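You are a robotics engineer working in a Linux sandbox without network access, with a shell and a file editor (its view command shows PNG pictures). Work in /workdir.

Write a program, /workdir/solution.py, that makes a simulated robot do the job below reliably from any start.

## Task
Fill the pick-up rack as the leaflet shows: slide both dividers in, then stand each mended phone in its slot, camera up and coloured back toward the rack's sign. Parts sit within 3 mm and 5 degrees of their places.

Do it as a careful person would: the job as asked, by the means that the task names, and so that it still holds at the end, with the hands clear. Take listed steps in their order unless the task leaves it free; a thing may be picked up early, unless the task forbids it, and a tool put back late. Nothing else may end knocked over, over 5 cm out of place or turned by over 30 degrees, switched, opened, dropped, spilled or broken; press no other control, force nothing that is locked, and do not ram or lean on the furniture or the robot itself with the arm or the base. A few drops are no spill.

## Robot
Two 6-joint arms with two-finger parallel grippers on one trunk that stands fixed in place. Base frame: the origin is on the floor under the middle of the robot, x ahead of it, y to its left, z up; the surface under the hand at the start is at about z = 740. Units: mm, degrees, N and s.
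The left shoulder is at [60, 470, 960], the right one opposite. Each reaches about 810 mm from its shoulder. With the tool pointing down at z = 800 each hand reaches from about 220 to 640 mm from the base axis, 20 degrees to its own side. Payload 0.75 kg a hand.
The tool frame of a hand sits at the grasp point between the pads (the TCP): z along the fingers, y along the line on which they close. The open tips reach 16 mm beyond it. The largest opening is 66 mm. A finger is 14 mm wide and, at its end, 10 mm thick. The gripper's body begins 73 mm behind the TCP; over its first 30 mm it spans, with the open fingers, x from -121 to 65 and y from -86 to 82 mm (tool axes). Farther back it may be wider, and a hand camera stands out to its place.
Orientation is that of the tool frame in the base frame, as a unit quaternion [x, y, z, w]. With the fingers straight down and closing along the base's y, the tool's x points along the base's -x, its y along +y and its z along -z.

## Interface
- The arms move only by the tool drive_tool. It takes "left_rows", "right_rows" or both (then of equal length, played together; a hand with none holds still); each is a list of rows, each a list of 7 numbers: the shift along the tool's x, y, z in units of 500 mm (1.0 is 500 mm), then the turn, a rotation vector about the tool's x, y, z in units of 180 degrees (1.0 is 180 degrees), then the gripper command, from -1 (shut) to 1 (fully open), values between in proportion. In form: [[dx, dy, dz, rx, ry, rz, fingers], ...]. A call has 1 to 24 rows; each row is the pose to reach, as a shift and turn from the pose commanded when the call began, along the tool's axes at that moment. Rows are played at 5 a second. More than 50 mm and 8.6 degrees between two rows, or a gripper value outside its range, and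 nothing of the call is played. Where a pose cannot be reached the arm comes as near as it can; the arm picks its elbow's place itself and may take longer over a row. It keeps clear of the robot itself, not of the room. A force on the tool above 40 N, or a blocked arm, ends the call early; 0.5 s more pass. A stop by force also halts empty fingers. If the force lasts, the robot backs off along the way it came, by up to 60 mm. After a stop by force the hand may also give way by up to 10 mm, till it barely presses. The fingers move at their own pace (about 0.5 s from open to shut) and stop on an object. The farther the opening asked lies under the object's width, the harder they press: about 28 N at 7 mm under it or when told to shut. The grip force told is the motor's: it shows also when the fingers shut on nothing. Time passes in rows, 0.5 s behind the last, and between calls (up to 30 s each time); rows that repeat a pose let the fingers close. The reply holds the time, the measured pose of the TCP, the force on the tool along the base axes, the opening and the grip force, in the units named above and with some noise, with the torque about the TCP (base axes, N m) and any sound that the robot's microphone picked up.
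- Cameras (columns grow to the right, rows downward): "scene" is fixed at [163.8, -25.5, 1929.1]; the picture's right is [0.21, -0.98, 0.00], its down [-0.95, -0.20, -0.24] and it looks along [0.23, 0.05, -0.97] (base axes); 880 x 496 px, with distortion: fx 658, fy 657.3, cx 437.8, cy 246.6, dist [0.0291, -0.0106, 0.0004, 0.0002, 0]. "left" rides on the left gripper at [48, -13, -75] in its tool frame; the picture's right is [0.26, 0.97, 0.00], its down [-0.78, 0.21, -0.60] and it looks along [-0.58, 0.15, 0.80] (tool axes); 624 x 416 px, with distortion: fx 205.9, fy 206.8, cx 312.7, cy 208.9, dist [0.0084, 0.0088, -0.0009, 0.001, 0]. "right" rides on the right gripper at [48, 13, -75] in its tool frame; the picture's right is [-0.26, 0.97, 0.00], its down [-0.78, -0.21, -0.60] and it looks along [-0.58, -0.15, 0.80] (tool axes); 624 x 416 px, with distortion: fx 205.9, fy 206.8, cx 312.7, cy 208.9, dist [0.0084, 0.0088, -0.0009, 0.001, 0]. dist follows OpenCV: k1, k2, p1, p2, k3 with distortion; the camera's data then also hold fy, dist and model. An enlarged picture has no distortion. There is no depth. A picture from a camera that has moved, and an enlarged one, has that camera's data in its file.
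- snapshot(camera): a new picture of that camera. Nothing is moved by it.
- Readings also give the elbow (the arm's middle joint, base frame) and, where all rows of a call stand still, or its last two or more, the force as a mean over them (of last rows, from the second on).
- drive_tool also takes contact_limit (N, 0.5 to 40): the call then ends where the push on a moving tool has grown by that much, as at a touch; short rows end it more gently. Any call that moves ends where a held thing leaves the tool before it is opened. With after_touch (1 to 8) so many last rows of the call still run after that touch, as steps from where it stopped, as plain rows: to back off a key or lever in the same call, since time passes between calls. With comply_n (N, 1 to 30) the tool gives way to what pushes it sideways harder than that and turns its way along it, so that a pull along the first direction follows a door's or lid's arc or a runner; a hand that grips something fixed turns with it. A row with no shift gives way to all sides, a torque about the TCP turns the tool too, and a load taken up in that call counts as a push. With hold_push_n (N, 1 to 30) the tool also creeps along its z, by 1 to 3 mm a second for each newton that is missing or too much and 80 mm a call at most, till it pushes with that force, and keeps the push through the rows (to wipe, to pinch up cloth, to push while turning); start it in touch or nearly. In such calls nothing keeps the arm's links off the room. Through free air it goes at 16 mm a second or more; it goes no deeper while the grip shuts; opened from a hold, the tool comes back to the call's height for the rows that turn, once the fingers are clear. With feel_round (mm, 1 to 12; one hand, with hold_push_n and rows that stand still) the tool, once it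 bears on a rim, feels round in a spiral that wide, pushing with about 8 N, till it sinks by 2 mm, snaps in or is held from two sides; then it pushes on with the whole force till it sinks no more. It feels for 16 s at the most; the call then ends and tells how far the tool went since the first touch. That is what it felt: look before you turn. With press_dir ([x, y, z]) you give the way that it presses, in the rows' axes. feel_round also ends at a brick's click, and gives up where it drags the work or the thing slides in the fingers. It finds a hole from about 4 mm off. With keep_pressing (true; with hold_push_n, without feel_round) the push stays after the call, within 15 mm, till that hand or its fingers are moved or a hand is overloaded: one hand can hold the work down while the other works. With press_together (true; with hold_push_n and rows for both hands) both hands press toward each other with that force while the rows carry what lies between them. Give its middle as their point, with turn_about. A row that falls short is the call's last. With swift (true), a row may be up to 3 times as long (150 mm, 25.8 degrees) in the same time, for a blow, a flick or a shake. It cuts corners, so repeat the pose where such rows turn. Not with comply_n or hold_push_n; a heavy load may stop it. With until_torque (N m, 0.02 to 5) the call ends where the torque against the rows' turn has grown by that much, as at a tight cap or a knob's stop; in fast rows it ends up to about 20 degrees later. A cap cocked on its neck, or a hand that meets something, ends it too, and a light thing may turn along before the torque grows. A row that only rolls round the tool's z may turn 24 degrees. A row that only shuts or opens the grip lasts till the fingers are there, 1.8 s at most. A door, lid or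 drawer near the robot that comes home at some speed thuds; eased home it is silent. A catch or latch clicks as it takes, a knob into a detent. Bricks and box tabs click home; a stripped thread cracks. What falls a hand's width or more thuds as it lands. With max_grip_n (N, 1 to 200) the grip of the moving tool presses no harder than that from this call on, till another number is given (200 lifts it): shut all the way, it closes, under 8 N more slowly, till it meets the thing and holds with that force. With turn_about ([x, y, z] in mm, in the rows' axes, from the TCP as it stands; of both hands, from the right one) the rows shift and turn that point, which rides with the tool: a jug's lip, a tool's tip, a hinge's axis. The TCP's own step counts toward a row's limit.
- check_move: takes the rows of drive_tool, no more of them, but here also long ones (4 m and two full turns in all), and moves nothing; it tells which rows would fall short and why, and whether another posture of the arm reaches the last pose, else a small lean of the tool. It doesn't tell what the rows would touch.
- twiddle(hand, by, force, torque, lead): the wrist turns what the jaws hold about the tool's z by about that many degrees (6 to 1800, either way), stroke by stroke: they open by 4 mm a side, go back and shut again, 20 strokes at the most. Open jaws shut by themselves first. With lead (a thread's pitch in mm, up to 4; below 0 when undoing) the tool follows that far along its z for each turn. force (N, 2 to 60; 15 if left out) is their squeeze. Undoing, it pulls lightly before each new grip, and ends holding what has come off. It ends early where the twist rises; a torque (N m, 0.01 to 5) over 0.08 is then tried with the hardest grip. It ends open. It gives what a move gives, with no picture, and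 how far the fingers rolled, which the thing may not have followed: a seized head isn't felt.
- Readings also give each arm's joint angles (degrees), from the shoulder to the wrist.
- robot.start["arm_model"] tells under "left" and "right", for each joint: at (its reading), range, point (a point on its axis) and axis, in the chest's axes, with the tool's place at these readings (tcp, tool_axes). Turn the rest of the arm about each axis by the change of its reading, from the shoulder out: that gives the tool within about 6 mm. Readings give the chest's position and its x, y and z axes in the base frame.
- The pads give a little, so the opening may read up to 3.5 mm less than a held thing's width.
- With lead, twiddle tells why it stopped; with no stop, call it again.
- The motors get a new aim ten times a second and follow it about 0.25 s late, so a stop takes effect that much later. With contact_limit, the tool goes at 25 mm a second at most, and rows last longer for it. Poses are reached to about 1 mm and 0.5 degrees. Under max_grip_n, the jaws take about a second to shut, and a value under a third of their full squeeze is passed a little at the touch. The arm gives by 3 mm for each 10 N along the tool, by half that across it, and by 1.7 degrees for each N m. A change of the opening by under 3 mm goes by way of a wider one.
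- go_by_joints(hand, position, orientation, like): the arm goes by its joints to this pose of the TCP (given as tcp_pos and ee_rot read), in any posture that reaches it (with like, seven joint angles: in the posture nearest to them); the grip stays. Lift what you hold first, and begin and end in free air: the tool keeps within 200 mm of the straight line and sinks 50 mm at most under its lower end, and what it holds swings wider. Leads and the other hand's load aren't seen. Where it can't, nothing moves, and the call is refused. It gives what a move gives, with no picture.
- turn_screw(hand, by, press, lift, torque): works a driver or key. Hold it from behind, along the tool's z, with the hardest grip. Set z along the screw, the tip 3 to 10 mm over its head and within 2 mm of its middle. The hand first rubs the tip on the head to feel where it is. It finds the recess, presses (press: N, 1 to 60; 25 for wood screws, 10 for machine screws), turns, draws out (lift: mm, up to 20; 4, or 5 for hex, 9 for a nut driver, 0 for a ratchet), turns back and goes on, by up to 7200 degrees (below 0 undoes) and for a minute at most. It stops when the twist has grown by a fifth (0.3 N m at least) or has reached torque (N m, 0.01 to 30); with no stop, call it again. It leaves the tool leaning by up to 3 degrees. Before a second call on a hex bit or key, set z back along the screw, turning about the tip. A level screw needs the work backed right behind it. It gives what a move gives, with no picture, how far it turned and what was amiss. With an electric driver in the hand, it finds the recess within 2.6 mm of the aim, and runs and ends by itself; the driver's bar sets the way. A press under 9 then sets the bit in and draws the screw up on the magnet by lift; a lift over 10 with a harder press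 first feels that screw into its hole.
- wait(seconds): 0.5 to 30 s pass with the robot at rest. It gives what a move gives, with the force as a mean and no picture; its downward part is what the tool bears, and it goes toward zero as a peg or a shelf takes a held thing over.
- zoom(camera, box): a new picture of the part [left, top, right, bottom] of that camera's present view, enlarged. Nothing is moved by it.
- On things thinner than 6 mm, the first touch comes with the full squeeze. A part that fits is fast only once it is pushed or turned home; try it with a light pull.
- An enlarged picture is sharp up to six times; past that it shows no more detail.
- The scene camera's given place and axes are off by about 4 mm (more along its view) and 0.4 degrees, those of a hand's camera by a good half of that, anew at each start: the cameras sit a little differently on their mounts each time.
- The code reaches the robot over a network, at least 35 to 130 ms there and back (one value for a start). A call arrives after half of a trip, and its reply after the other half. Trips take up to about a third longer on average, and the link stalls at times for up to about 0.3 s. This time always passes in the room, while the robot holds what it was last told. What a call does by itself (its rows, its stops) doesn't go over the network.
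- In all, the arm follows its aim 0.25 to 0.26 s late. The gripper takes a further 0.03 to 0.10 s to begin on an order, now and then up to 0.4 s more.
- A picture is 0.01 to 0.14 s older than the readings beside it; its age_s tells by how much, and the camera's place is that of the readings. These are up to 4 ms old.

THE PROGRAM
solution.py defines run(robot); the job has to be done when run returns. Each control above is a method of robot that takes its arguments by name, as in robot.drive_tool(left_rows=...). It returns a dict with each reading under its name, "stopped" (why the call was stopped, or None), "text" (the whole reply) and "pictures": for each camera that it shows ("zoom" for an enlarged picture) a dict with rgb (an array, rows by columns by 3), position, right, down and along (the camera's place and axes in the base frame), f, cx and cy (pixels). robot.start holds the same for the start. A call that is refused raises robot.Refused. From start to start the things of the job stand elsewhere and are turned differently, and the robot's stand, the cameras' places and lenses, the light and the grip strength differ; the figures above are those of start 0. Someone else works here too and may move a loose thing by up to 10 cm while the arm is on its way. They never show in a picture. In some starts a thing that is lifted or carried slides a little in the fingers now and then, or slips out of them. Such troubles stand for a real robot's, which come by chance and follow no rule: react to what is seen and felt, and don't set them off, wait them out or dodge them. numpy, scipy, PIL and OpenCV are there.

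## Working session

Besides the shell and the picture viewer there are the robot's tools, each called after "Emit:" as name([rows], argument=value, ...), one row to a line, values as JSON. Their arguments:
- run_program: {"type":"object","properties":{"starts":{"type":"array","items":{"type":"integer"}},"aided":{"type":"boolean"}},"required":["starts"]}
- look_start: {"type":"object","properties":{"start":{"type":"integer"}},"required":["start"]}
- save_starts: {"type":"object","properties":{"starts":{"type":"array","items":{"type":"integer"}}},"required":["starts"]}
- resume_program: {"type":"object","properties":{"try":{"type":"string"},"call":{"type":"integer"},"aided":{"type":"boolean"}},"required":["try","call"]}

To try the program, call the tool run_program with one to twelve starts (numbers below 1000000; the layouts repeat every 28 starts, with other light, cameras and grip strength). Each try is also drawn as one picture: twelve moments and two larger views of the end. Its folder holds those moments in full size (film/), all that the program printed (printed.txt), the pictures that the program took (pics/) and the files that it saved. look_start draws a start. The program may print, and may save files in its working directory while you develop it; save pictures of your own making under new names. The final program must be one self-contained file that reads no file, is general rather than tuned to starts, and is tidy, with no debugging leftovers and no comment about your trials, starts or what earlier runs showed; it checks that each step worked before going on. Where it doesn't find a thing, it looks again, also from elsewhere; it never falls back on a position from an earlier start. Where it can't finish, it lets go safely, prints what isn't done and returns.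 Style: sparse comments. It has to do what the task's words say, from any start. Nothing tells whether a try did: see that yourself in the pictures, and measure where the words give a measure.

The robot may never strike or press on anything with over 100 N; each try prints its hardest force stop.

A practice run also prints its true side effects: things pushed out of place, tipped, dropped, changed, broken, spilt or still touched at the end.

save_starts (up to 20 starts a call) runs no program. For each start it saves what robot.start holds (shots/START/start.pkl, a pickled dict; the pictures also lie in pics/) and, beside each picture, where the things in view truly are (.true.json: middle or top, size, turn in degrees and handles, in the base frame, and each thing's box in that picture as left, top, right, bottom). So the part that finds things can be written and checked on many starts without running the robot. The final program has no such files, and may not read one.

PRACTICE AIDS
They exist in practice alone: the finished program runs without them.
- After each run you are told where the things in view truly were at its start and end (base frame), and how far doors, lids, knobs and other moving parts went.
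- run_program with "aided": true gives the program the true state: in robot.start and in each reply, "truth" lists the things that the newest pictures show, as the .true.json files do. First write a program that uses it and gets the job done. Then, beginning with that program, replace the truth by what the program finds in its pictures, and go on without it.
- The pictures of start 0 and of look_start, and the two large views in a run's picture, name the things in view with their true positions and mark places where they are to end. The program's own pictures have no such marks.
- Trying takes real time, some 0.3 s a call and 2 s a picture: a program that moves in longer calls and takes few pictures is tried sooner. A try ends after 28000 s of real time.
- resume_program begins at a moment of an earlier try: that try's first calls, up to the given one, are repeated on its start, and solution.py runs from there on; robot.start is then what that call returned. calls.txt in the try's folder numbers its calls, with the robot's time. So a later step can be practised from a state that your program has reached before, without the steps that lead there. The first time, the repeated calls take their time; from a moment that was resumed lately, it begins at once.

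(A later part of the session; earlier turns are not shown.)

```bash
cd /workdir/dev; cat p6_control.py p7_plan.py
```

```text
# ---------------------------------------------------------------- moving and looking


class Trouble(Exception):
    """A step did not work."""


class Lost(Trouble):
    """A held thing has left the hand."""


class Arm:
    """Joint angles q are as read; poses are true ones, as far as the calibration knows."""

    def __init__(self, side, start):
        self.side, self.errors = side, np.zeros(9)
        self.take(start)
        self.mount = self.lens = inv(forward(side, self.q)) @ View(start["pictures"][side]).told
        self.aim, self.opening = self.q.copy(), OPEN
        self.load = self.grasp = None
        self.adrift = False
        self.lag = np.array([[0, 0.9, 0, 0, 0.2, 0], [0.15, 1.15, 0.5, 0.25, 0.3, 0.3], [0, 1.4, 0, 0, 0, 0]]).T
        self.doubt = np.array([np.diag([1.0, 0.03, 0.3])] * 6)

    def take(self, reply):
        turn = Rotation.from_quat(reply[self.side + "_ee_rot"]).as_matrix()
        self.q = inverse(self.side, pose(turn, reply[self.side + "_tcp_pos"]))
        self.width, self.told_angles = reply[self.side + "_gripper_width"], list(reply[self.side + "_joint angles"])

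    def holds(self, grasp):
        return abs(self.width - grasp.width + 0.8) < min(4.5, 0.45 * grasp.width)

    def tool(self, q=None, errors=None):
        errors = self.errors if errors is None else errors
        T = forward(self.side, (self.q if q is None else q) + errors[..., :6])
        T[..., :3, 3] += errors[..., 6:]
        return T

    def joints(self, T):
        return inverse(self.side, shift(*-self.errors[6:]) @ T) - self.errors[:6]

    def load_pose(self):
        return self.tool() @ inv(self.grasp.G)

    def bones(self, q):
        elbow, wrist, T = links(self.side, q + self.errors[:6])
        chain = np.stack([(SHOULDER[self.side] + elbow) / 2, elbow, wrist, T[..., :3, 3] - 140 * T[..., :3, 2]], -2)
        return chain + self.errors[6:]

    def aims(self, path):
        """Commands that lead each joint by what its friction and sag will hold it back."""
        at, aim, way, out = self.q.copy(), self.aim.copy(), np.zeros(6), []
        for q in path:
            moves = abs(q - at) > 0.09
            way = np.where(moves, np.sign(q - at), way)
            aim = np.where(moves, q - (self.lag * lag_terms(q, way)).sum(1), aim)
            at = np.where(moves, q, at)
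            out.append(aim)
        return np.array(out), way

    def learn_lag(self, before, way):
        for j, terms in enumerate(lag_terms(self.q, way)):
            self.doubt[j] += np.diag([0.01, 0.002, 0.001]) * (1 + min(abs(self.q - before).max(), 30) / 3)
            surprise = np.clip(self.q[j] - self.aim[j] - terms @ self.lag[j], -1.2, 1.2)
            if way[j] and (abs(self.q[j] - before[j]) > 0.15 or surprise * way[j] < 0):
                gain = self.doubt[j] @ terms / (terms @ self.doubt[j] @ terms + 0.03)
                self.lag[j] += gain * surprise
                self.lag[j, 1] = np.clip(self.lag[j, 1], 0, 2.5)
                self.doubt[j] -= np.outer(gain, terms @ self.doubt[j])


def lag_terms(q, way):
    """For each joint an offset, friction against its way and sag; the last two grow with the shoulder's load."""
    load = np.array([0, np.sin(np.radians(q[1] + BEND)) - 0.6, 0, 0, 0, 0])
    return np.c_[np.ones(6), -way * (1 + 0.35 * load), load]


def row_lengths(side, path):
    """How many rows at full speed each leg of a path of joint angles takes."""
    T = forward(side, path)
    cosine = (np.einsum("nij,nij->n", T[1:, :3, :3], T[:-1, :3, :3]) - 1) / 2
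    return np.max([np.linalg.norm(np.diff(T[:, :3, 3], axis=0), axis=1) / 47,
                   np.degrees(np.arccos(cosine.clip(-1, 1))) / 8.2, abs(np.diff(path, axis=0)).max(1) / 12], 0)


def subdivide(path, step):
    return np.vstack([path[:1]] + [np.linspace(a, b, int(abs(b - a).max() / step) + 2)[1:]
                                   for a, b in zip(path[:-1], path[1:])])


class Calibration:
    """Joint zeros, base shifts and the scene camera's mount, fitted to sightings of things at rest."""

    PARTS = {"left": np.arange(9), "right": np.arange(9, 18), "scene": np.arange(18, 24)}
    PRIOR = np.array(([1, 0.5, 0.5, 3, 2, 3, 3, 3, 3] * 2) + [4, 4, 6, 0.4, 0.4, 0.4]) ** -2.0

    def __init__(self, arms):
        self.arms, self.values, self.marks = arms, np.zeros(24), []
        self.covariance = np.diag(1 / self.PRIOR)

    def camera(self, view, values=None):
        values = self.values[None, self.PARTS[view.camera]] if values is None else values
        if view.camera == "scene":
            return view.told @ np.array([twist(v) for v in values])
        return self.arms[view.camera].tool(view.q, values) @ self.arms[view.camera].lens

    def slopes(self, view, before, after):
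        """The twist of before @ camera @ after, and how it changes with the camera's values."""
        part = self.PARTS[view.camera]
        trials = self.values[part] + np.vstack([0 * part, 0.01 * np.eye(len(part))])
        r = untwist(before @ self.camera(view, trials) @ after)
        return r[0], (r[1:] - r[0]).T / 0.01

    def doubt(self, view):
        """Root of the spread of a camera's pose, in its own frame."""
        J, part = self.slopes(view, inv(view.T), np.eye(4))[1], self.PARTS[view.camera]
        rest = [0.1, 0.01] if view.camera == "scene" else [0.8, 0.25]
        return np.linalg.cholesky(J @ self.covariance[np.ix_(part, part)] @ J.T + np.diag(np.repeat(rest, 3) ** 2))

    def add(self, thing, view, fit):
        if thing.mark is None:
            thing.mark = SimpleNamespace(pose=view.T @ fit.M, level=thing.solid is RACK, sightings=[])
            self.marks.append(thing.mark)
        far = view.camera == "scene"
        own = [0.2] * 3 + [0.05] * 3 if thing.solid is RACK else [0.3] * 3 + ([4, 4, 0.3] if far else [0.7, 1.2, 0.2])
        ray = pose(rot(np.degrees(np.cross([0, 0, 1], unit(fit.M[:3, 3])))))
        depth = 6 if thing.solid is RACK else 30
        seen = [0.5, 0.5, depth, 0.03, 0.03, 0.03] if far else [0.8] * 3 + [0.2] * 3
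        root = spread((inv(fit.M) @ ray, seen), (np.eye(4), own))
        weight = inv(root @ root.T + 4 * inv(fit.information + 1e-3 * np.eye(6)))
        where = SimpleNamespace(camera=view.camera, told=view.told, q=view.q)
        thing.mark.sightings.append((where, fit.M, weight))

    def solve(self):
        marks = [m for m in self.marks if m.level or len(m.sightings) > 1]
        marks = [m for m in marks[:-30] if m.level] + marks[-30:]
        for tolerance in 1e4, 300, 40, 20, 20:
            H = np.diag(np.r_[self.PRIOR, np.zeros(6 * len(marks))])
            pull = np.r_[-self.PRIOR * self.values, np.zeros(6 * len(marks))]
            for k, mark in enumerate(marks):
                own = np.arange(24 + 6 * k, 30 + 6 * k)
                if mark.level:
                    flat = pose(rz(heading(mark.pose)), [*mark.pose[:2, 3], TABLE])
                    H[own[2:5], own[2:5]] += 30
                    pull[own[2:5]] += 30 * untwist(inv(mark.pose) @ flat)[2:5]
                for view, M, weight in mark.sightings:
                    r, J = self.slopes(view, inv(mark.pose), M)
                    J, index = np.c_[J, -np.eye(6)], np.r_[self.PARTS[view.camera], own]
                    weight = weight / (1 + r @ weight @ r / tolerance)
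                    H[np.ix_(index, index)] += J.T @ weight @ J
                    pull[index] -= J.T @ weight @ r
            step = np.linalg.solve(H, pull)
            self.values += step[:24]
            for mark, d in zip(marks, step[24:].reshape(-1, 6)):
                mark.pose = mark.pose @ twist(d)
        self.covariance = inv(H)[:24, :24]
        for side, arm in self.arms.items():
            arm.errors = self.values[self.PARTS[side]]


class Rig:
    """The robot's arms and cameras."""

    def __init__(self, robot):
        self.robot = robot
        self.arms = {side: Arm(side, robot.start) for side in SIDES}
        self.left, self.right = self.arms.values()
        self.calibration = Calibration(self.arms)
        self.cameras = {name: View(picture) for name, picture in robot.start["pictures"].items()}
        self.gain = np.float32(1)

    def send(self, arm, aims):
        base = inv(forward(arm.side, arm.aim))
        fingers = float(np.clip(2 * arm.opening / OPEN - 1, -1, 1))
        rows = [[*(untwist(base @ T) / ([500] * 3 + [180] * 3)).tolist(), fingers] for T in forward(arm.side, aims)]
        try:
            reply = self.robot.drive_tool(**{arm.side + "_rows": rows})
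        except self.robot.Refused as refusal:
            raise Trouble(f"a move was refused: {refusal}")
        for each in self.arms.values():
            each.take(reply)
        arm.aim = (arm.q if reply["stopped"] else aims[-1]).copy()
        arm.adrift |= bool(reply["stopped"])
        if arm.load and not arm.holds(arm.grasp):
            thing, arm.load = arm.load, None
            raise Lost(f"the {thing.name} has left the {arm.side} hand")
        return reply["stopped"]

    def anchor(self, arm):
        """Rows count from the commanded pose, which a stop changes. This sets it anew, in free air."""
        T = forward(arm.side, arm.aim)
        try:
            arm.take(self.robot.go_by_joints(hand=arm.side, position=T[:3, 3].tolist(), like=arm.told_angles,
                                             orientation=Rotation.from_matrix(T[:3, :3]).as_quat().tolist()))
            arm.adrift = False
        except self.robot.Refused:
            pass

    def drive(self, arm, path, speed=1.0, free=True):
        """Follows joint angles, easing in and out. Returns why it was stopped, if so."""
        before = arm.q.copy()
        fine = subdivide(np.vstack([arm.q, path]), 0.4)
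        aims, way = arm.aims(fine[1:])
        done = np.cumsum(row_lengths(arm.side, fine))
        asked = np.cumsum(row_lengths(arm.side, np.vstack([arm.aim, aims])))
        picks, i = [], -1
        while i < len(aims) - 1:
            at, led = (done[i], asked[i]) if picks else (0, 0)
            step = min(speed, 0.35 + 0.8 * at, 0.12 + 0.55 * (done[-1] - at))
            i = max(i + 1, min(np.searchsorted(done, at + step), np.searchsorted(asked, led + 1)) - 1)
            picks.append(i)
        for chunk in np.array_split(picks, (len(picks) - 1) // 21 + 1):
            stopped = self.send(arm, aims[chunk])
            if stopped:
                return stopped
        if free and not arm.adrift:
            arm.learn_lag(before, way)
        return None

    def line(self, arm, T, speed=0.5, free=True):
        """A straight move; free says that nothing is touched on the way."""
        start = arm.tool()
        count = int(max(np.divide(apart(start, T), (5, 2)))) + 1
        path = arm.joints(np.array([between(start, T, (k + 1) / count) for k in range(count)]))
        if (path < LOWEST - [5, 5, 10, 5, 9, 5]).any() or (path > HIGHEST + [5, 4, 8, 5, 4, 5]).any() or \
                abs(np.diff(path, axis=0, prepend=arm.q[None])).max() > 40:
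            raise Trouble(f"the {arm.side} arm cannot get there in a straight line")
        return self.drive(arm, path, speed, free)

    def settle(self, arm, T, miss, run_up=None, speed=0.4, free=True, tries=6):
        """Goes to a pose till miss() is under 1. Friction is most alike if it comes from run_up each time."""
        for attempt in range(tries):
            if miss() < 1 + 0.12 * attempt:
                return True
            if run_up is not None and attempt in (2, 4):
                self.line(arm, run_up, speed, free)
            self.line(arm, T, speed, free)
        return miss() < 2

    def grip(self, arm, opening):
        if opening != arm.opening:
            arm.opening = opening
            self.send(arm, np.array([arm.aim] * 2))

    def zoom(self, camera, points, margin=12):
        """An enlarged picture of these points."""
        full, arm = self.cameras[camera], self.arms.get(camera)
        if arm:
            full.T = arm.tool() @ arm.mount
        u = np.clip(full.project(points), 0, full.size)
        middle = (u.max(0) + u.min(0)) / 2
        half = np.maximum((u.max(0) - u.min(0)) / 2 + margin, full.size / 12)
        corners = np.r_[np.maximum(middle - half, 0), np.minimum(middle + half, full.size)]
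        picture = self.robot.zoom(camera=camera, box=[int(c) for c in corners])["pictures"]["zoom"]
        view = View(picture, np.float32(1) if arm else self.gain)
        view.camera = camera
        if arm:
            view.q = arm.q = inverse(camera, view.told @ inv(arm.mount))
            view.blockers = [(fingers_solid(arm.width, 1.5), inv(arm.lens))]
        view.T = self.calibration.camera(view)[0]
        return view


# ---------------------------------------------------------------- grasps and paths

Grasp = namedtuple("Grasp", "G width opening cost final", defaults=[False])
STANDOFF, BONE = 70.0, 42.0
TIPS = box(PAD_X - 5, PAD_X + 5, -34, 34, TIP, TIP)[::2]
PADS = shift(PAD_X, 0, TIP - 6)


def flat_grasp(angle, x, y, flip, cost=0.0):
    """Across a phone's thickness, with the fingertips at x, y; angle 0 comes from the camera end."""
    return Grasp(pose(rz(angle) @ rx(90) @ rz(flip), (x, y, 0)) @ shift(-PAD_X, 0, -TIP), 8.0, 32.0, cost)


def edge_grasp(angle, y, flip, cost=0.0):
    """Across a phone's width; angle 0 comes from the camera end, 90 from the back."""
    return Grasp(pose(rx(90 + angle) @ rz(90 + flip), (0, y, 0)) @ shift(-PAD_X, 0, 9 - TIP), 59.0, OPEN, cost)


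RELAYS = [flat_grasp(angle * side, x * side, y, flip, cost) for angle, x, y, cost, sides in (
    (180, 0, -22, 0.5, [1]), (180, 0, -38, 1.5, [1]), (0, 0, 26, 2, [1]), (0, 0, 38, 3, [1]),
    (150, -3, -24, 1, [1, -1]), (125, -5, -32, 1.5, [1, -1]), (90, 0, -32, 2, [1, -1]), (90, 0, 0, 1.5, [1, -1]),
    (90, 0, 32, 3, [1, -1]), (55, -5, 32, 3, [1, -1])) for side in sides for flip in (0, 180)]
FINALS = [flat_grasp(angle, -0.25 * angle, y, flip, abs(angle) / 10 + cost) for angle in range(-50, 51, 10)
          for y, cost in ((38, 0), (47, 3)) for flip in (0, 180)]
FINALS += [edge_grasp(angle, 46, flip, 9 + abs(angle) / 10) for angle in range(-40, 41, 10) for flip in (0, 180)]
TAKES = RELAYS + [grasp._replace(final=True) for grasp in FINALS]
TAKE_COSTS = np.array([8 + grasp.cost for grasp in TAKES])
DIVIDER_GRASPS = [Grasp(pose(rx(180 + angle) @ rz(90 + flip), (0, 21, 83 + abs(angle) / 10)) @ shift(-PAD_X, 0, -TIP),
                        3.0, 26.0, abs(angle) / 10, True) for angle in range(-40, 41, 10) for flip in (0, 180)]
TOP_OPTIONS = np.array(list(product((0, 10, -10, 20, -20, 30, -30, 40, -40, 48, -48), (0, 14, -14, 28, -28, 42, -42),
                                    (0, 4, -4, 8, -8), (0, 180))))
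TOP_FRAMES = np.array([pose(ry(roll)) @ edge_grasp(90 + tilt, y, flip).G for tilt, y, roll, flip in TOP_OPTIONS])


def bite(G):
    """How far down a lying phone's sides the higher fingertip reaches."""
    depth = 4 + np.sign(G[..., 2:3, 2]) * apply(G, TIPS)[..., 2]
    return depth.reshape(*G.shape[:-2], 2, 2).max(-2).min(-1)


def top_grasps(T):
    """Grasps across the width of a lying phone that keep the fingertips off what it lies on."""
    G = pose(ry(0 if T[2, 2] > 0 else 180)) @ TOP_FRAMES
    tilt, y, roll, _ = TOP_OPTIONS.T
    bottom = T[2, 3] + T[2, 1] * G[:, 1, 3] - 4 - 30 * abs(T[2, 0])
    floor = bottom - np.clip(bottom - TABLE - 4, -0.4, 5.5)
    tool = T @ G
    deeper = np.minimum((floor - apply(tool, TIPS)[..., 2].min(1)) / np.minimum(tool[:, 2, 2], -0.1), 3)
    G[:, :3, 3] += deeper[:, None] * G[:, :3, 2]
    cost = (tilt / 18) ** 2 + (y / 14) ** 2 + abs(roll) / 2 + 2 * np.clip(7.5 - bite(G), 0, 9)
    return [Grasp(G[k], 59.0, OPEN, cost[k]) for k in np.flatnonzero((bite(G) > 4.5) & (tool[:, 2, 2] < -0.4))]


def squared(G):
    """Shut fingers bring a thing to their middle and turn it flat against their pads."""
    axis = np.round(G[:3, 1]) @ G[:3, :3]
    turn = PADS @ pose(rot(np.degrees(np.cross(axis, [0, 1, 0])))) @ inv(PADS)
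    held = turn @ inv(G)
    held[1, 3] = 0
    return inv(held)


def hand_gap(solid, T, opening, spare=8):
    """Room between a solid and a hand at these poses; the hand's body is given more to spare."""
    hand = hand_model(round(opening))
    return np.minimum(solid.distance(apply(T, hand.fingers)).min(-1),
                      solid.distance(apply(T, hand.body)).min(-1) - spare)


def overlap(solid, grasp):
    """How far back from a grasp the fingers are clear of the thing, whatever their opening."""
    back = np.arange(0, STANDOFF, 2)
    T = grasp.G @ np.array([shift(z=-d) for d in back])
    gap = solid.distance(apply(T, hand_model(round(grasp.width / 2)).fingers)).min(-1)
    return back[gap < 4].max(initial=0) + 2


def meeting_costs(giver, wanted):
    """What it costs to pass a phone on to each wanted one of TAKES; infinite where the hands have no room."""
    gap = np.zeros(len(TAKES))
    for opening in {taker.opening for taker in TAKES}:
        group = np.flatnonzero(wanted & [taker.opening == opening for taker in TAKES])
        gap[group] = np.inf
        for back in 0, 30, 60:
            T = inv(giver.G) @ np.array([taker.G for taker in TAKES])[group]
            for mine, theirs, where in (giver.opening, opening, T), (opening, giver.opening, inv(T)):
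                room = hand_gap(hand_model(round(mine)).solid, where @ shift(z=-back), theirs)
                gap[group] = np.minimum(gap[group], room)
            group = group[gap[group] > 6]
    return np.where(gap > 6, TAKE_COSTS + np.clip(16 - gap, 0, 10) / 2, np.inf)


@lru_cache(None)
def relay_table():
    return np.array([meeting_costs(giver, np.ones(len(TAKES), bool)) for giver in RELAYS])


def costs_to_go(final_costs):
    """For each giving hand, the cost from each of TAKES in the other hand to a phone that is seated."""
    count = len(RELAYS)
    in_left, in_right = np.full(len(TAKES), np.inf), np.r_[np.full(count, np.inf), final_costs]
    for _ in range(2):
        in_left[:count] = (relay_table() + in_right).min(1)
        in_right[:count] = (relay_table() + in_left).min(1)
    return {"left": in_right, "right": in_left}


def bone_points(bones):
    share = np.linspace(0, 1, 8)[:, None]
    return (bones[..., :-1, None, :] * (1 - share) + bones[..., 1:, None, :] * share).reshape(*bones.shape[:-2], -1, 3)


def arm_pieces(arm, q=None, opening=None):
    q = arm.q if q is None else q
    ball = box(-1, 1, -1, 1, -1, 1) * 0.8 * BONE
    bones = arm.bones(q)
    hand = hand_model(round(arm.width if opening is None else opening))
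    return [apply(arm.tool(q), piece) for piece in hand.solid.corners] + \
        [np.vstack([a + ball, b + ball]) for a, b in zip(bones[:-1], bones[1:])]


def arm_gap(world, arm, q, opening, grasp=None, load=None):
    T = arm.tool(q)
    gap = np.minimum(hand_gap(world, T, opening), world.distance(bone_points(arm.bones(q))).min(-1) - BONE)
    if load:
        gap = np.minimum(gap, world.distance(apply(T @ inv(grasp.G), load.hull_points)).min(-1))
    return gap


def duration(a, b):
    return (abs(b - a) / [5, 5, 6, 9, 8, 9]).max(-1) + 0.02 * abs(b - a).sum(-1)


def find_path(world, arm, goal, safe_area, rng, margin=25):
    """Joint angles from where the arm is to the goal, clear of the world. A load keeps over the safe area."""
    def gaps(q):
        return arm_gap(world, arm, q, max(arm.width, arm.opening), arm.grasp, arm.load)

    ends = np.array([arm.q, goal])
    end_gaps, end_poses = gaps(ends), arm.tool(ends)
    nodes = list(ends)
    for T in end_poses:
        out = unit((T[:3, 3] - SHOULDER[arm.side]) * [1, 1, 0])
        for up, back, pitch in product((0, 45, 100, 170), (0, 60, 140), (0, 15, 35)):
            nodes.append(arm.joints(pose(rot(np.cross(out, [0, 0, pitch])) @ T[:3, :3],
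                                         T[:3, 3] - back * out + [0, 0, up])))
    nodes = np.array(nodes)
    pairs = nodes[rng.integers(len(nodes), size=(2, 80))]
    nodes = np.vstack([nodes, pairs[0] + rng.random((80, 6)) * (pairs[1] - pairs[0])])

    def clear(q):
        T = arm.tool(q)
        away = np.linalg.norm(T[:, None, :3, 3] - end_poses[:, :3, 3], axis=2) + abs(q[:, None] - ends).max(2)
        return gaps(q) > np.minimum(margin, (np.minimum(end_gaps - 1.5, 0.7 * end_gaps) + 0.1 * away).min(1))

    nodes = nodes[np.isfinite(strain(nodes)) | (np.arange(len(nodes)) < 2)]
    nodes = nodes[clear(nodes) | (np.arange(len(nodes)) < 2)]
    cost = duration(nodes[:, None], nodes) + 1
    if arm.load:
        at = (arm.tool((nodes[:, None] + nodes) / 2) @ inv(arm.grasp.G))[..., :3, 3]
        cost *= 1 + safe_area.distance(at).clip(0) / 40
    checked = set()
    while len(checked) < 600:
        length, previous = dijkstra(cost, indices=1, return_predecessors=True)
        if not np.isfinite(length[0]):
            break
        route = [0]
        while route[-1] != 1:
            route.append(previous[route[-1]])
        fresh = [leg for leg in map(frozenset, zip(route, route[1:])) if leg not in checked]
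        if not fresh:
            return nodes[route[1:]]
        checked.add(fresh[0])
        i, j = fresh[0]
        q = subdivide(nodes[[i, j]], 1.5)
        if not (clear(q[::5]).all() and clear(q).all()):
            cost[i, j] = cost[j, i] = np.inf
    raise Trouble(f"no clear way for the {arm.side} arm")
```

```bash
cd /workdir/dev; cat p8_bench.py; cat dbg.py
```

```text
# ---------------------------------------------------------------- what stands where

PRINTER = Solid([box(-55, 55, -60, 60, 0, 85)])
PLATFORM = box(-300, 215, -750, 750, 0, 850)
ROUGH, FAIR, FINE = np.array([[4, 4, 5, 7, 7, 4], [2, 2, 5, 6, 6, 1.5], [1, 1, 1, 1.5, 1.5, 0.7]], float)
NUDGED = np.array([8, 8, 1, 1, 1, 4.0])


class Thing:
    def __init__(self, name, solid, colour, place=None):
        self.name, self.solid, self.colour, self.place = name, solid, colour, place
        self.pose = self.doubt = self.mark = self.sighting = self.seat = None
        self.misses = []
        self.block = box(*np.c_[solid.points.min(0), solid.points.max(0)].ravel())
        self.hull_points = lattice(self.block, 20)
        if solid is not PHONE:
            self.block = solid.points[ConvexHull(solid.points).vertices]

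    def expect(self, T, doubt=FINE):
        self.pose, self.doubt, self.mark, self.sighting = T, doubt, None, None

    def points(self):
        return apply(self.pose, self.block)

    def error(self):
        """How far it stands from its place, in mm and degrees."""
        middle = shift(*self.block.mean(0))
        return apart(self.seat @ middle, self.place @ middle)

    def in_place(self, distance=3.0, angle=5.0):
        return self.seat is not None and self.error()[0] < distance and self.error()[1] < angle


class Bench:
    def __init__(self, rig):
        self.rig, self.calibration = rig, rig.calibration
        self.rack = Thing("rack", RACK, "rack")
        self.dividers = [Thing(f"{which} divider", DIVIDER, "divider", shift(x, 0, GROOVE_FLOOR))
                         for which, x in (("left", -GROOVE_X), ("right", GROOVE_X))]
        self.rows = [[Thing(f"{colour} phone", PHONE, colour, pose(rx(90), (x, y, floor + 62.5)))
                      for colour, x in zip(colours, SLOT_X)]
                     for colours, y, floor in zip(LEAFLET, SLOT_Y, SLOT_FLOORS)]
        self.phones = sum(self.rows, [])
        self.things = [self.rack] + self.phones + self.dividers
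        self.fixtures, self.edge = [], AREA[0, :2]

    def resting(self, *but):
        loads = [arm.load for arm in self.rig.arms.values()]
        return [t for t in self.things if t.pose is not None and t not in but and t not in loads]

    def world(self, arms=(), but=(), floor=TABLE + 40):
        """Everything in the way, these arms included. The floor covers small clutter."""
        pieces = [box(200, 1100, -900, 1200, 0, floor), PLATFORM] + self.fixtures
        for thing in self.resting(*but):
            if thing is self.rack and floor <= TABLE:
                pieces += [apply(thing.pose, piece) for piece in RACK.corners]
            elif thing.points()[:, 2].max() > floor:
                pieces.append(thing.points())
        for arm in arms:
            pieces += arm_pieces(arm)
            if arm.load and arm.load not in but:
                pieces.append(apply(arm.load_pose(), arm.load.block))
        return Solid(pieces)

    def zoom(self, camera, points, margin=12):
        """An enlarged picture in which the arms are known to hide things."""
        view = self.rig.zoom(camera, points, margin)
        for arm in self.rig.arms.values():
            if arm.load:
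                arm.load.pose = arm.load_pose()
            if arm.side != camera:
                view.blockers.append((Solid(arm_pieces(arm)), inv(view.T)))
        return view

    def fit(self, thing, view, T, root):
        M, own = inv(view.T) @ T, view.blockers
        u = view.project(apply(T, thing.block))
        view.blockers = list(own)
        for other in self.things:
            where = T @ other.seat if thing is self.rack and other.seat is not None else other.pose
            if other is not thing and where is not None:
                v = view.project(apply(where, other.block))
                if (v.max(0) > u.min(0)).all() and (v.min(0) < u.max(0)).all():
                    view.blockers.append((other.solid, inv(view.T) @ where))
        if thing.solid is RACK:
            widest = 2.5 * np.linalg.norm(root[:3]) / np.linalg.norm(M[:3, 3]) * 57
            fit = fit_rack(view, M, root, min(widest, 9) if widest > 2.5 or view.camera == "scene" else 0)
            colour = 1.0
        else:
            fit = fit_outline(view, thing.solid, M, root, COLOURS[thing.colour])
            colour = unlike(tone(view.colour_of(thing.solid, fit.M)), tone(COLOURS[thing.colour]))
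        view.blockers = own
        return fit._replace(quality=fit.quality / max(1, colour / 2.2))

    def measure(self, thing, view):
        """Fits a thing at rest near where it is believed to be, and failing that a little way off."""
        camera = inv(thing.pose) @ view.T, self.calibration.doubt(view)
        fit = self.fit(thing, view, thing.pose, spread((np.eye(4), thing.doubt), camera))
        if fit.quality < (0.62 if thing is self.rack else 0.72):
            wider = self.fit(thing, view, thing.pose, spread((np.eye(4), thing.doubt), camera, (np.eye(4), NUDGED)))
            if wider.quality > max(fit.quality + 0.07, 0.6):
                thing.mark = None
                return wider
        return fit

    def note(self, thing, view, fit):
        """Takes a sighting into the calibration and brings all poses up to date."""
        self.calibration.add(thing, view, fit)
        self.calibration.solve()
        thing.sighting = thing.mark.sightings[-1]
        if view.camera != "scene" or thing.solid is RACK:
            thing.doubt = FINE * (0.4 if thing.solid is RACK else 1)
        view.T = self.calibration.camera(view)[0]
        for each in self.resting():
            if each.seat is not None:
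                each.pose = self.rack.pose @ each.seat
            elif each.sighting:
                where, M, _ = each.sighting
                C = self.calibration.camera(where)[0]
                each.pose = C @ M
                if where.camera == "scene" and each.solid is PHONE:
                    ray = each.pose[:3, 3] - C[:3, 3]
                    each.pose[:3, 3] = C[:3, 3] + ray * (LEVEL - 2 - C[2, 3]) / ray[2]

    def free(self, top, thing=None):
        """Where on the table no other known thing shows."""
        taken = np.zeros(top.seen.shape, np.float32)
        for points in self.fixtures + [t.points() for t in self.resting(thing)]:
            taken += top.shape(points)
        return (cv2.dilate(taken, np.ones((3, 3))) == 0) & top.seen

    def on_table(self, top, margin=0):
        return (top.points[..., :2] > self.edge - margin).all(2)

    def survey_table(self, top):
        """Finds the table's edges and the leaflets that lean at its back."""
        green = top.likeness("table") > 0.4
        self.edge = top.points[np.argmax(green.sum(1) > 60), np.argmax(green.sum(0) > 25), :2]
        paper = (top.likeness("white") > 0.3) & self.on_table(top, -10) & self.free(top)
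        count, labels = cv2.connectedComponents(paper.astype(np.uint8))
        for P in (top.points[labels == k, :2] for k in range(1, count)):
            if P[:, 0].max() > 760 and np.ptp(P[:, 1]) > 140:
                P = P[P[:, 0] < P[:, 0].min() + 90]
                P = np.c_[P[ConvexHull(P).vertices], np.full(len(ConvexHull(P).vertices), TABLE)]
                self.fixtures.append(np.vstack([P, P + [110, 0, 280], P + [250, 0, 0]]))

    def survey_printer(self, top):
        likeness = np.maximum(top.likeness("printer"), 0.5 * top.likeness("white")) * self.free(top)
        score, T = top.match(likeness * self.on_table(top), PRINTER, stances(TABLE, 15, 180), 1)[0]
        if score > 0.22:
            self.fixtures.append(apply(T, PRINTER.points * 1.12))

    def find(self, thing, top):
        """Searches the table for a thing and checks the likely places in enlarged pictures."""
        height, span = {RACK: (TABLE, 180), PHONE: (LEVEL, 180), DIVIDER: (TABLE + 4, 360)}[thing.solid]
        thing.expect(None)
        likeness = top.likeness(thing.colour) * self.free(top) * self.on_table(top, 60 * (thing.solid is RACK) + 15)
        if thing.solid is DIVIDER:
            likeness = cv2.dilate(likeness, np.ones((3, 3)))
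        best = 0.5, None, None
        for score, T in top.match(likeness, thing.solid, stances(height, 8, span), 4):
            if score < 0.05 or best[0] > 0.72:
                break
            view = self.zoom(top.view.camera, apply(T, thing.block), 10)
            close = TopView(view)
            T = close.match(close.likeness(thing.colour) * self.free(close), thing.solid,
                            [pose(rz(a) @ T[:3, :3], (0, 0, height)) for a in range(-12, 13, 3)], 1, T[:2, 3])[0][1]
            doubt = ROUGH * ([1] * 6 if thing.solid is PHONE else [1, 1, 1, 0.1, 0.2, 0.6])
            for flip in (0,) if thing.solid is PHONE else (0, 180):
                fit = self.fit(thing, view, T @ pose(rz(flip)), np.diag(doubt))
                merit = fit.quality * (plainness(view, fit.M) ** 0.5 if thing.solid is PHONE else 1)
                best = max(best, (merit, view, fit), key=lambda b: b[0])
        _, view, fit = best
        if view is None:
            return False
        if thing.solid is PHONE and camera_end(view, fit.M) < 0:
            fit = self.fit(thing, view, view.T @ fit.M @ pose(rz(180)), np.diag(FINE))
        thing.expect(view.T @ fit.M, FAIR if thing.solid is PHONE else np.array([3, 5, 3, 1, 2, 1.5]))
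        self.note(thing, view, fit)
        return True

    def overview(self):
        return TopView(self.zoom("scene", AREA, 0))

    def survey_rack(self, top):
        rack, seated = self.rack, [t for t in self.things if t.seat is not None]
        if rack.pose is not None:
            view = self.zoom(top.view.camera, rack.points())
            fit = self.measure(rack, view)
            if fit.quality > 0.6:
                return self.note(rack, view, fit)
        for thing in seated:
            thing.pose = None
        if self.find(rack, top):
            for thing in seated:
                thing.pose = rack.pose @ thing.seat

    def survey(self):
        """Finds the rack and all that lies loose, from the scene camera."""
        if self.rack.pose is None:
            self.rig.gain = self.rig.gain * self.overview().white_balance()
        top = self.overview()
        loads = [arm.load for arm in self.rig.arms.values()]
        loose = [t for t in self.phones + self.dividers if t.seat is None and t not in loads]
        for thing in loose:
            thing.expect(None)
        self.fixtures = []
        self.survey_rack(top)
        self.survey_table(top)
        for thing in loose:
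            self.find(thing, top)
        self.survey_printer(top)


# ================================================================ development only
import pickle, time, sys, traceback
np.set_printoptions(suppress=True, linewidth=200, precision=1)
DBG = SimpleNamespace(truth={}, log=[], n=0, calls=0, robot=None, t0=time.time(), last=None, save=True, job=None)
def _truth(thing, T=None):
    T = thing.pose if T is None else T
    if thing.solid is RACK: t = DBG.truth.get('pick-up rack'); z = 740
    elif thing.solid is PHONE: t = DBG.truth.get(thing.colour + ' mended phone'); z = t and t[0]['centre'][2]
    else: t = DBG.truth.get('rack divider')
    if not t or T is None: return ''
    mid = apply(T, [0, 0, 48.5 if thing.solid is RACK else 52 if thing.solid is DIVIDER else 0])
    t = min(t, key=lambda a: np.linalg.norm(mid - a['centre']))
    return 'err %s yaw %.1f (tilt %.0f/%.0f)' % (mid - t['centre'], wrap(heading(T) - t['yaw']), np.degrees(np.arccos(min(1, abs(T[2, 2])))), t['tilt'])
class Spy:
    def __init__(s, r): s.r = r; s.start = r.start; s.Refused = r.Refused; s.take(r.start)
    def take(s, reply):
        new = {}
        for t in reply.get('truth') or []: new.setdefault(t['name'], []).append(t)
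        DBG.truth.update(new)
        if 'right_tcp_pos' in reply: DBG.last = reply
        return reply
    def __getattr__(s, name):
        def call(**k):
            DBG.calls += 1
            r = s.take(getattr(s.r, name)(**k))
            if r.get('stopped'): print('  STOPPED', DBG.calls, r['stopped'])
            if name == 'drive_tool':
                DBG.log.append(dict(call=DBG.calls, args=k, reply={a: b for a, b in r.items() if a != 'pictures'}))
                if 'ound' in r['text'] or 'short' in r['text']: print('  TEXT', DBG.calls, [l for l in r['text'].split('\n') if 'ound' in l or 'short' in l])
            return r
        return call
def _draw(view, items, name):
    im = np.ascontiguousarray(np.clip(view.image[:, :, ::-1], 0, 255).astype(np.uint8))
    for solid, M, col in items:
        for p in view.edge_points(solid, M, 6)[1]: cv2.circle(im, tuple((p * 8).astype(int).tolist()), 7, col, -1, cv2.LINE_AA, 3)
    cv2.imwrite(name, im, [cv2.IMWRITE_JPEG_QUALITY, 88])
def _wrapfit(f, rack):
    def g(view, *a):
        fit = f(view, *a); solid, guess = (RACK, a[0]) if rack else a[:2]
        DBG.n += 1
        DBG.fit = 'f%03d' % DBG.n
        if DBG.save:
            _draw(view, [(solid, guess, (255, 0, 0)), (solid, fit.M, (0, 0, 255))], 'f%03d_c%03d.jpg' % (DBG.n, DBG.calls))
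        kind = 'R' if rack else 'P' if solid is PHONE else 'D' if solid is DIVIDER else solid.corners
        DBG.log.append(dict(call=DBG.calls, n=DBG.n, kind=kind, args=a if rack else a[1:], fit=tuple(fit), T=view.T, told=view.told, q=view.q, camera=view.camera,
                            gain=view.gain, f=view.f, c=view.c, blockers=[('R' if s is RACK else s.corners, M) for s, M in view.blockers]))
        return fit
    return g
fit_outline, fit_rack = _wrapfit(fit_outline, False), _wrapfit(fit_rack, True)
_vi = View.__init__
def _vinit(s, picture, gain=np.float32(1)): _vi(s, picture, gain); s.gain = gain
View.__init__ = _vinit
_fit = Bench.fit
def _bfit(s, thing, view, T, root):
    fit = _fit(s, thing, view, T, root)
    x = ' plain %.2f end %.2f' % (plainness(view, fit.M), camera_end(view, fit.M)) if thing.solid is PHONE and thing.seat is None and thing not in [a.load for a in s.rig.arms.values()] else ''
    col = '' if thing.solid is RACK else ' col %.1f' % unlike(tone(view.colour_of(thing.solid, fit.M)), tone(COLOURS[thing.colour]))
    print('  %s c%d %s %s q %.2f%s%s d %s %s' % (DBG.fit, DBG.calls, view.camera, thing.name, fit.quality, col, x, untwist(inv(T) @ view.T @ fit.M), _truth(thing, view.T @ fit.M)))
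    return fit
Bench.fit = _bfit
def _trace(cls, name, after=None):
    f = getattr(cls, name)
    def g(s, *a, **k):
        c = DBG.calls
        if not after: print(' >', name, c, 't', DBG.last['t'], *[getattr(x, 'name', getattr(x, 'side', '')) for x in a])
        r = f(s, *a, **k)
        if after: after(s, c, r, *a, **k)
        return r
    setattr(cls, name, g)
def _line(s, c, r, arm, T, *a, **k):
    print('    line c%d' % DBG.calls, arm.side, 'at', T[:3, 3], 'off', untwist(inv(T) @ arm.tool()), 'F', np.array(DBG.last[arm.side + '_wrist_force']), 'w', arm.width, *([] if not (arm.load and arm.grasp.final and DBG.job) else ['foot', DBG.job.foot_error(arm.load, 0).mean(0)]))
def _go(s, c, r, arm, T, *a, **k):
    print('    go c%d-%d' % (c, DBG.calls), arm.side, 'at', T[:3, 3], 'q', arm.q.round(), 'off', untwist(inv(T) @ arm.tool()), 'w', arm.width)
def _grip(s, c, r, arm, o): print('    grip c%d' % DBG.calls, arm.side, o, 'w', arm.width, DBG.last[arm.side + '_grip_force'])
_trace(Rig, 'line', _line); _trace(Rig, 'grip', _grip)
if 'Job' in globals():
    _trace(Job, 'go', _go)
    _ji = Job.__init__
    def _jinit(s, r): _ji(s, r); DBG.job = s
    Job.__init__ = _jinit
    def _check(s, c, r, thing):
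        x = ''
        T = DBG.truth.get('pick-up rack'); t = DBG.truth.get('rack divider' if thing.solid is DIVIDER else thing.colour + ' mended phone')
        if T and t:
            R = pose(rz(T[0]['yaw']), [*T[0]['centre'][:2], 740]); want = apply(thing.place, [0, 0, 52 * (thing.solid is DIVIDER)])
            t = min(t, key=lambda a: np.linalg.norm(apply(inv(R), a['centre']) - want)); x = 'TRUE %s tilt %s' % (apply(inv(R), t['centre']) - want, t['tilt'])
        mid = [0, 0, 52 * (thing.solid is DIVIDER)]
        print('  CHECK', thing.name, apply(thing.seat, mid) - apply(thing.place, mid), '%.1f mm %.1f deg' % thing.error(), x)
    _trace(Job, 'check', _check)
    def _co(s, c, r, arm, thing, grasp, look): print('  HOLD', arm.side, 'wide' if grasp.width > 20 else 'flat', 'final' if grasp.final else '', 'tip', apply(arm.grasp.G, [PAD_X, 0, TIP]), 'dir', arm.grasp.G[:3, 2] * 10, 'q', arm.q.round())
    _trace(Job, 'close_on', _co)
    for _n in 'calibrate pick hand_over insert seat straighten search recover final_check'.split():
        if hasattr(Job, _n): _trace(Job, _n)
_run = run if 'run' in globals() else None
def run(robot):
    out = sys.stdout; sys.stdout = open('dbg.txt', 'w', 1)
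    try: (experiment if 'experiment' in globals() else _run)(Spy(robot))
    except Exception: traceback.print_exc(file=sys.stdout)
    finally:
        sys.stdout.close(); sys.stdout = out
        print(''.join([l for l in open('dbg.txt') if not l.startswith(' ')][-14:]), end='')
        print('calls', DBG.calls, 'real', round(time.time() - DBG.t0), 'sim', DBG.last['t'])
        pickle.dump(DBG.log, open('log.pkl', 'wb'))
```

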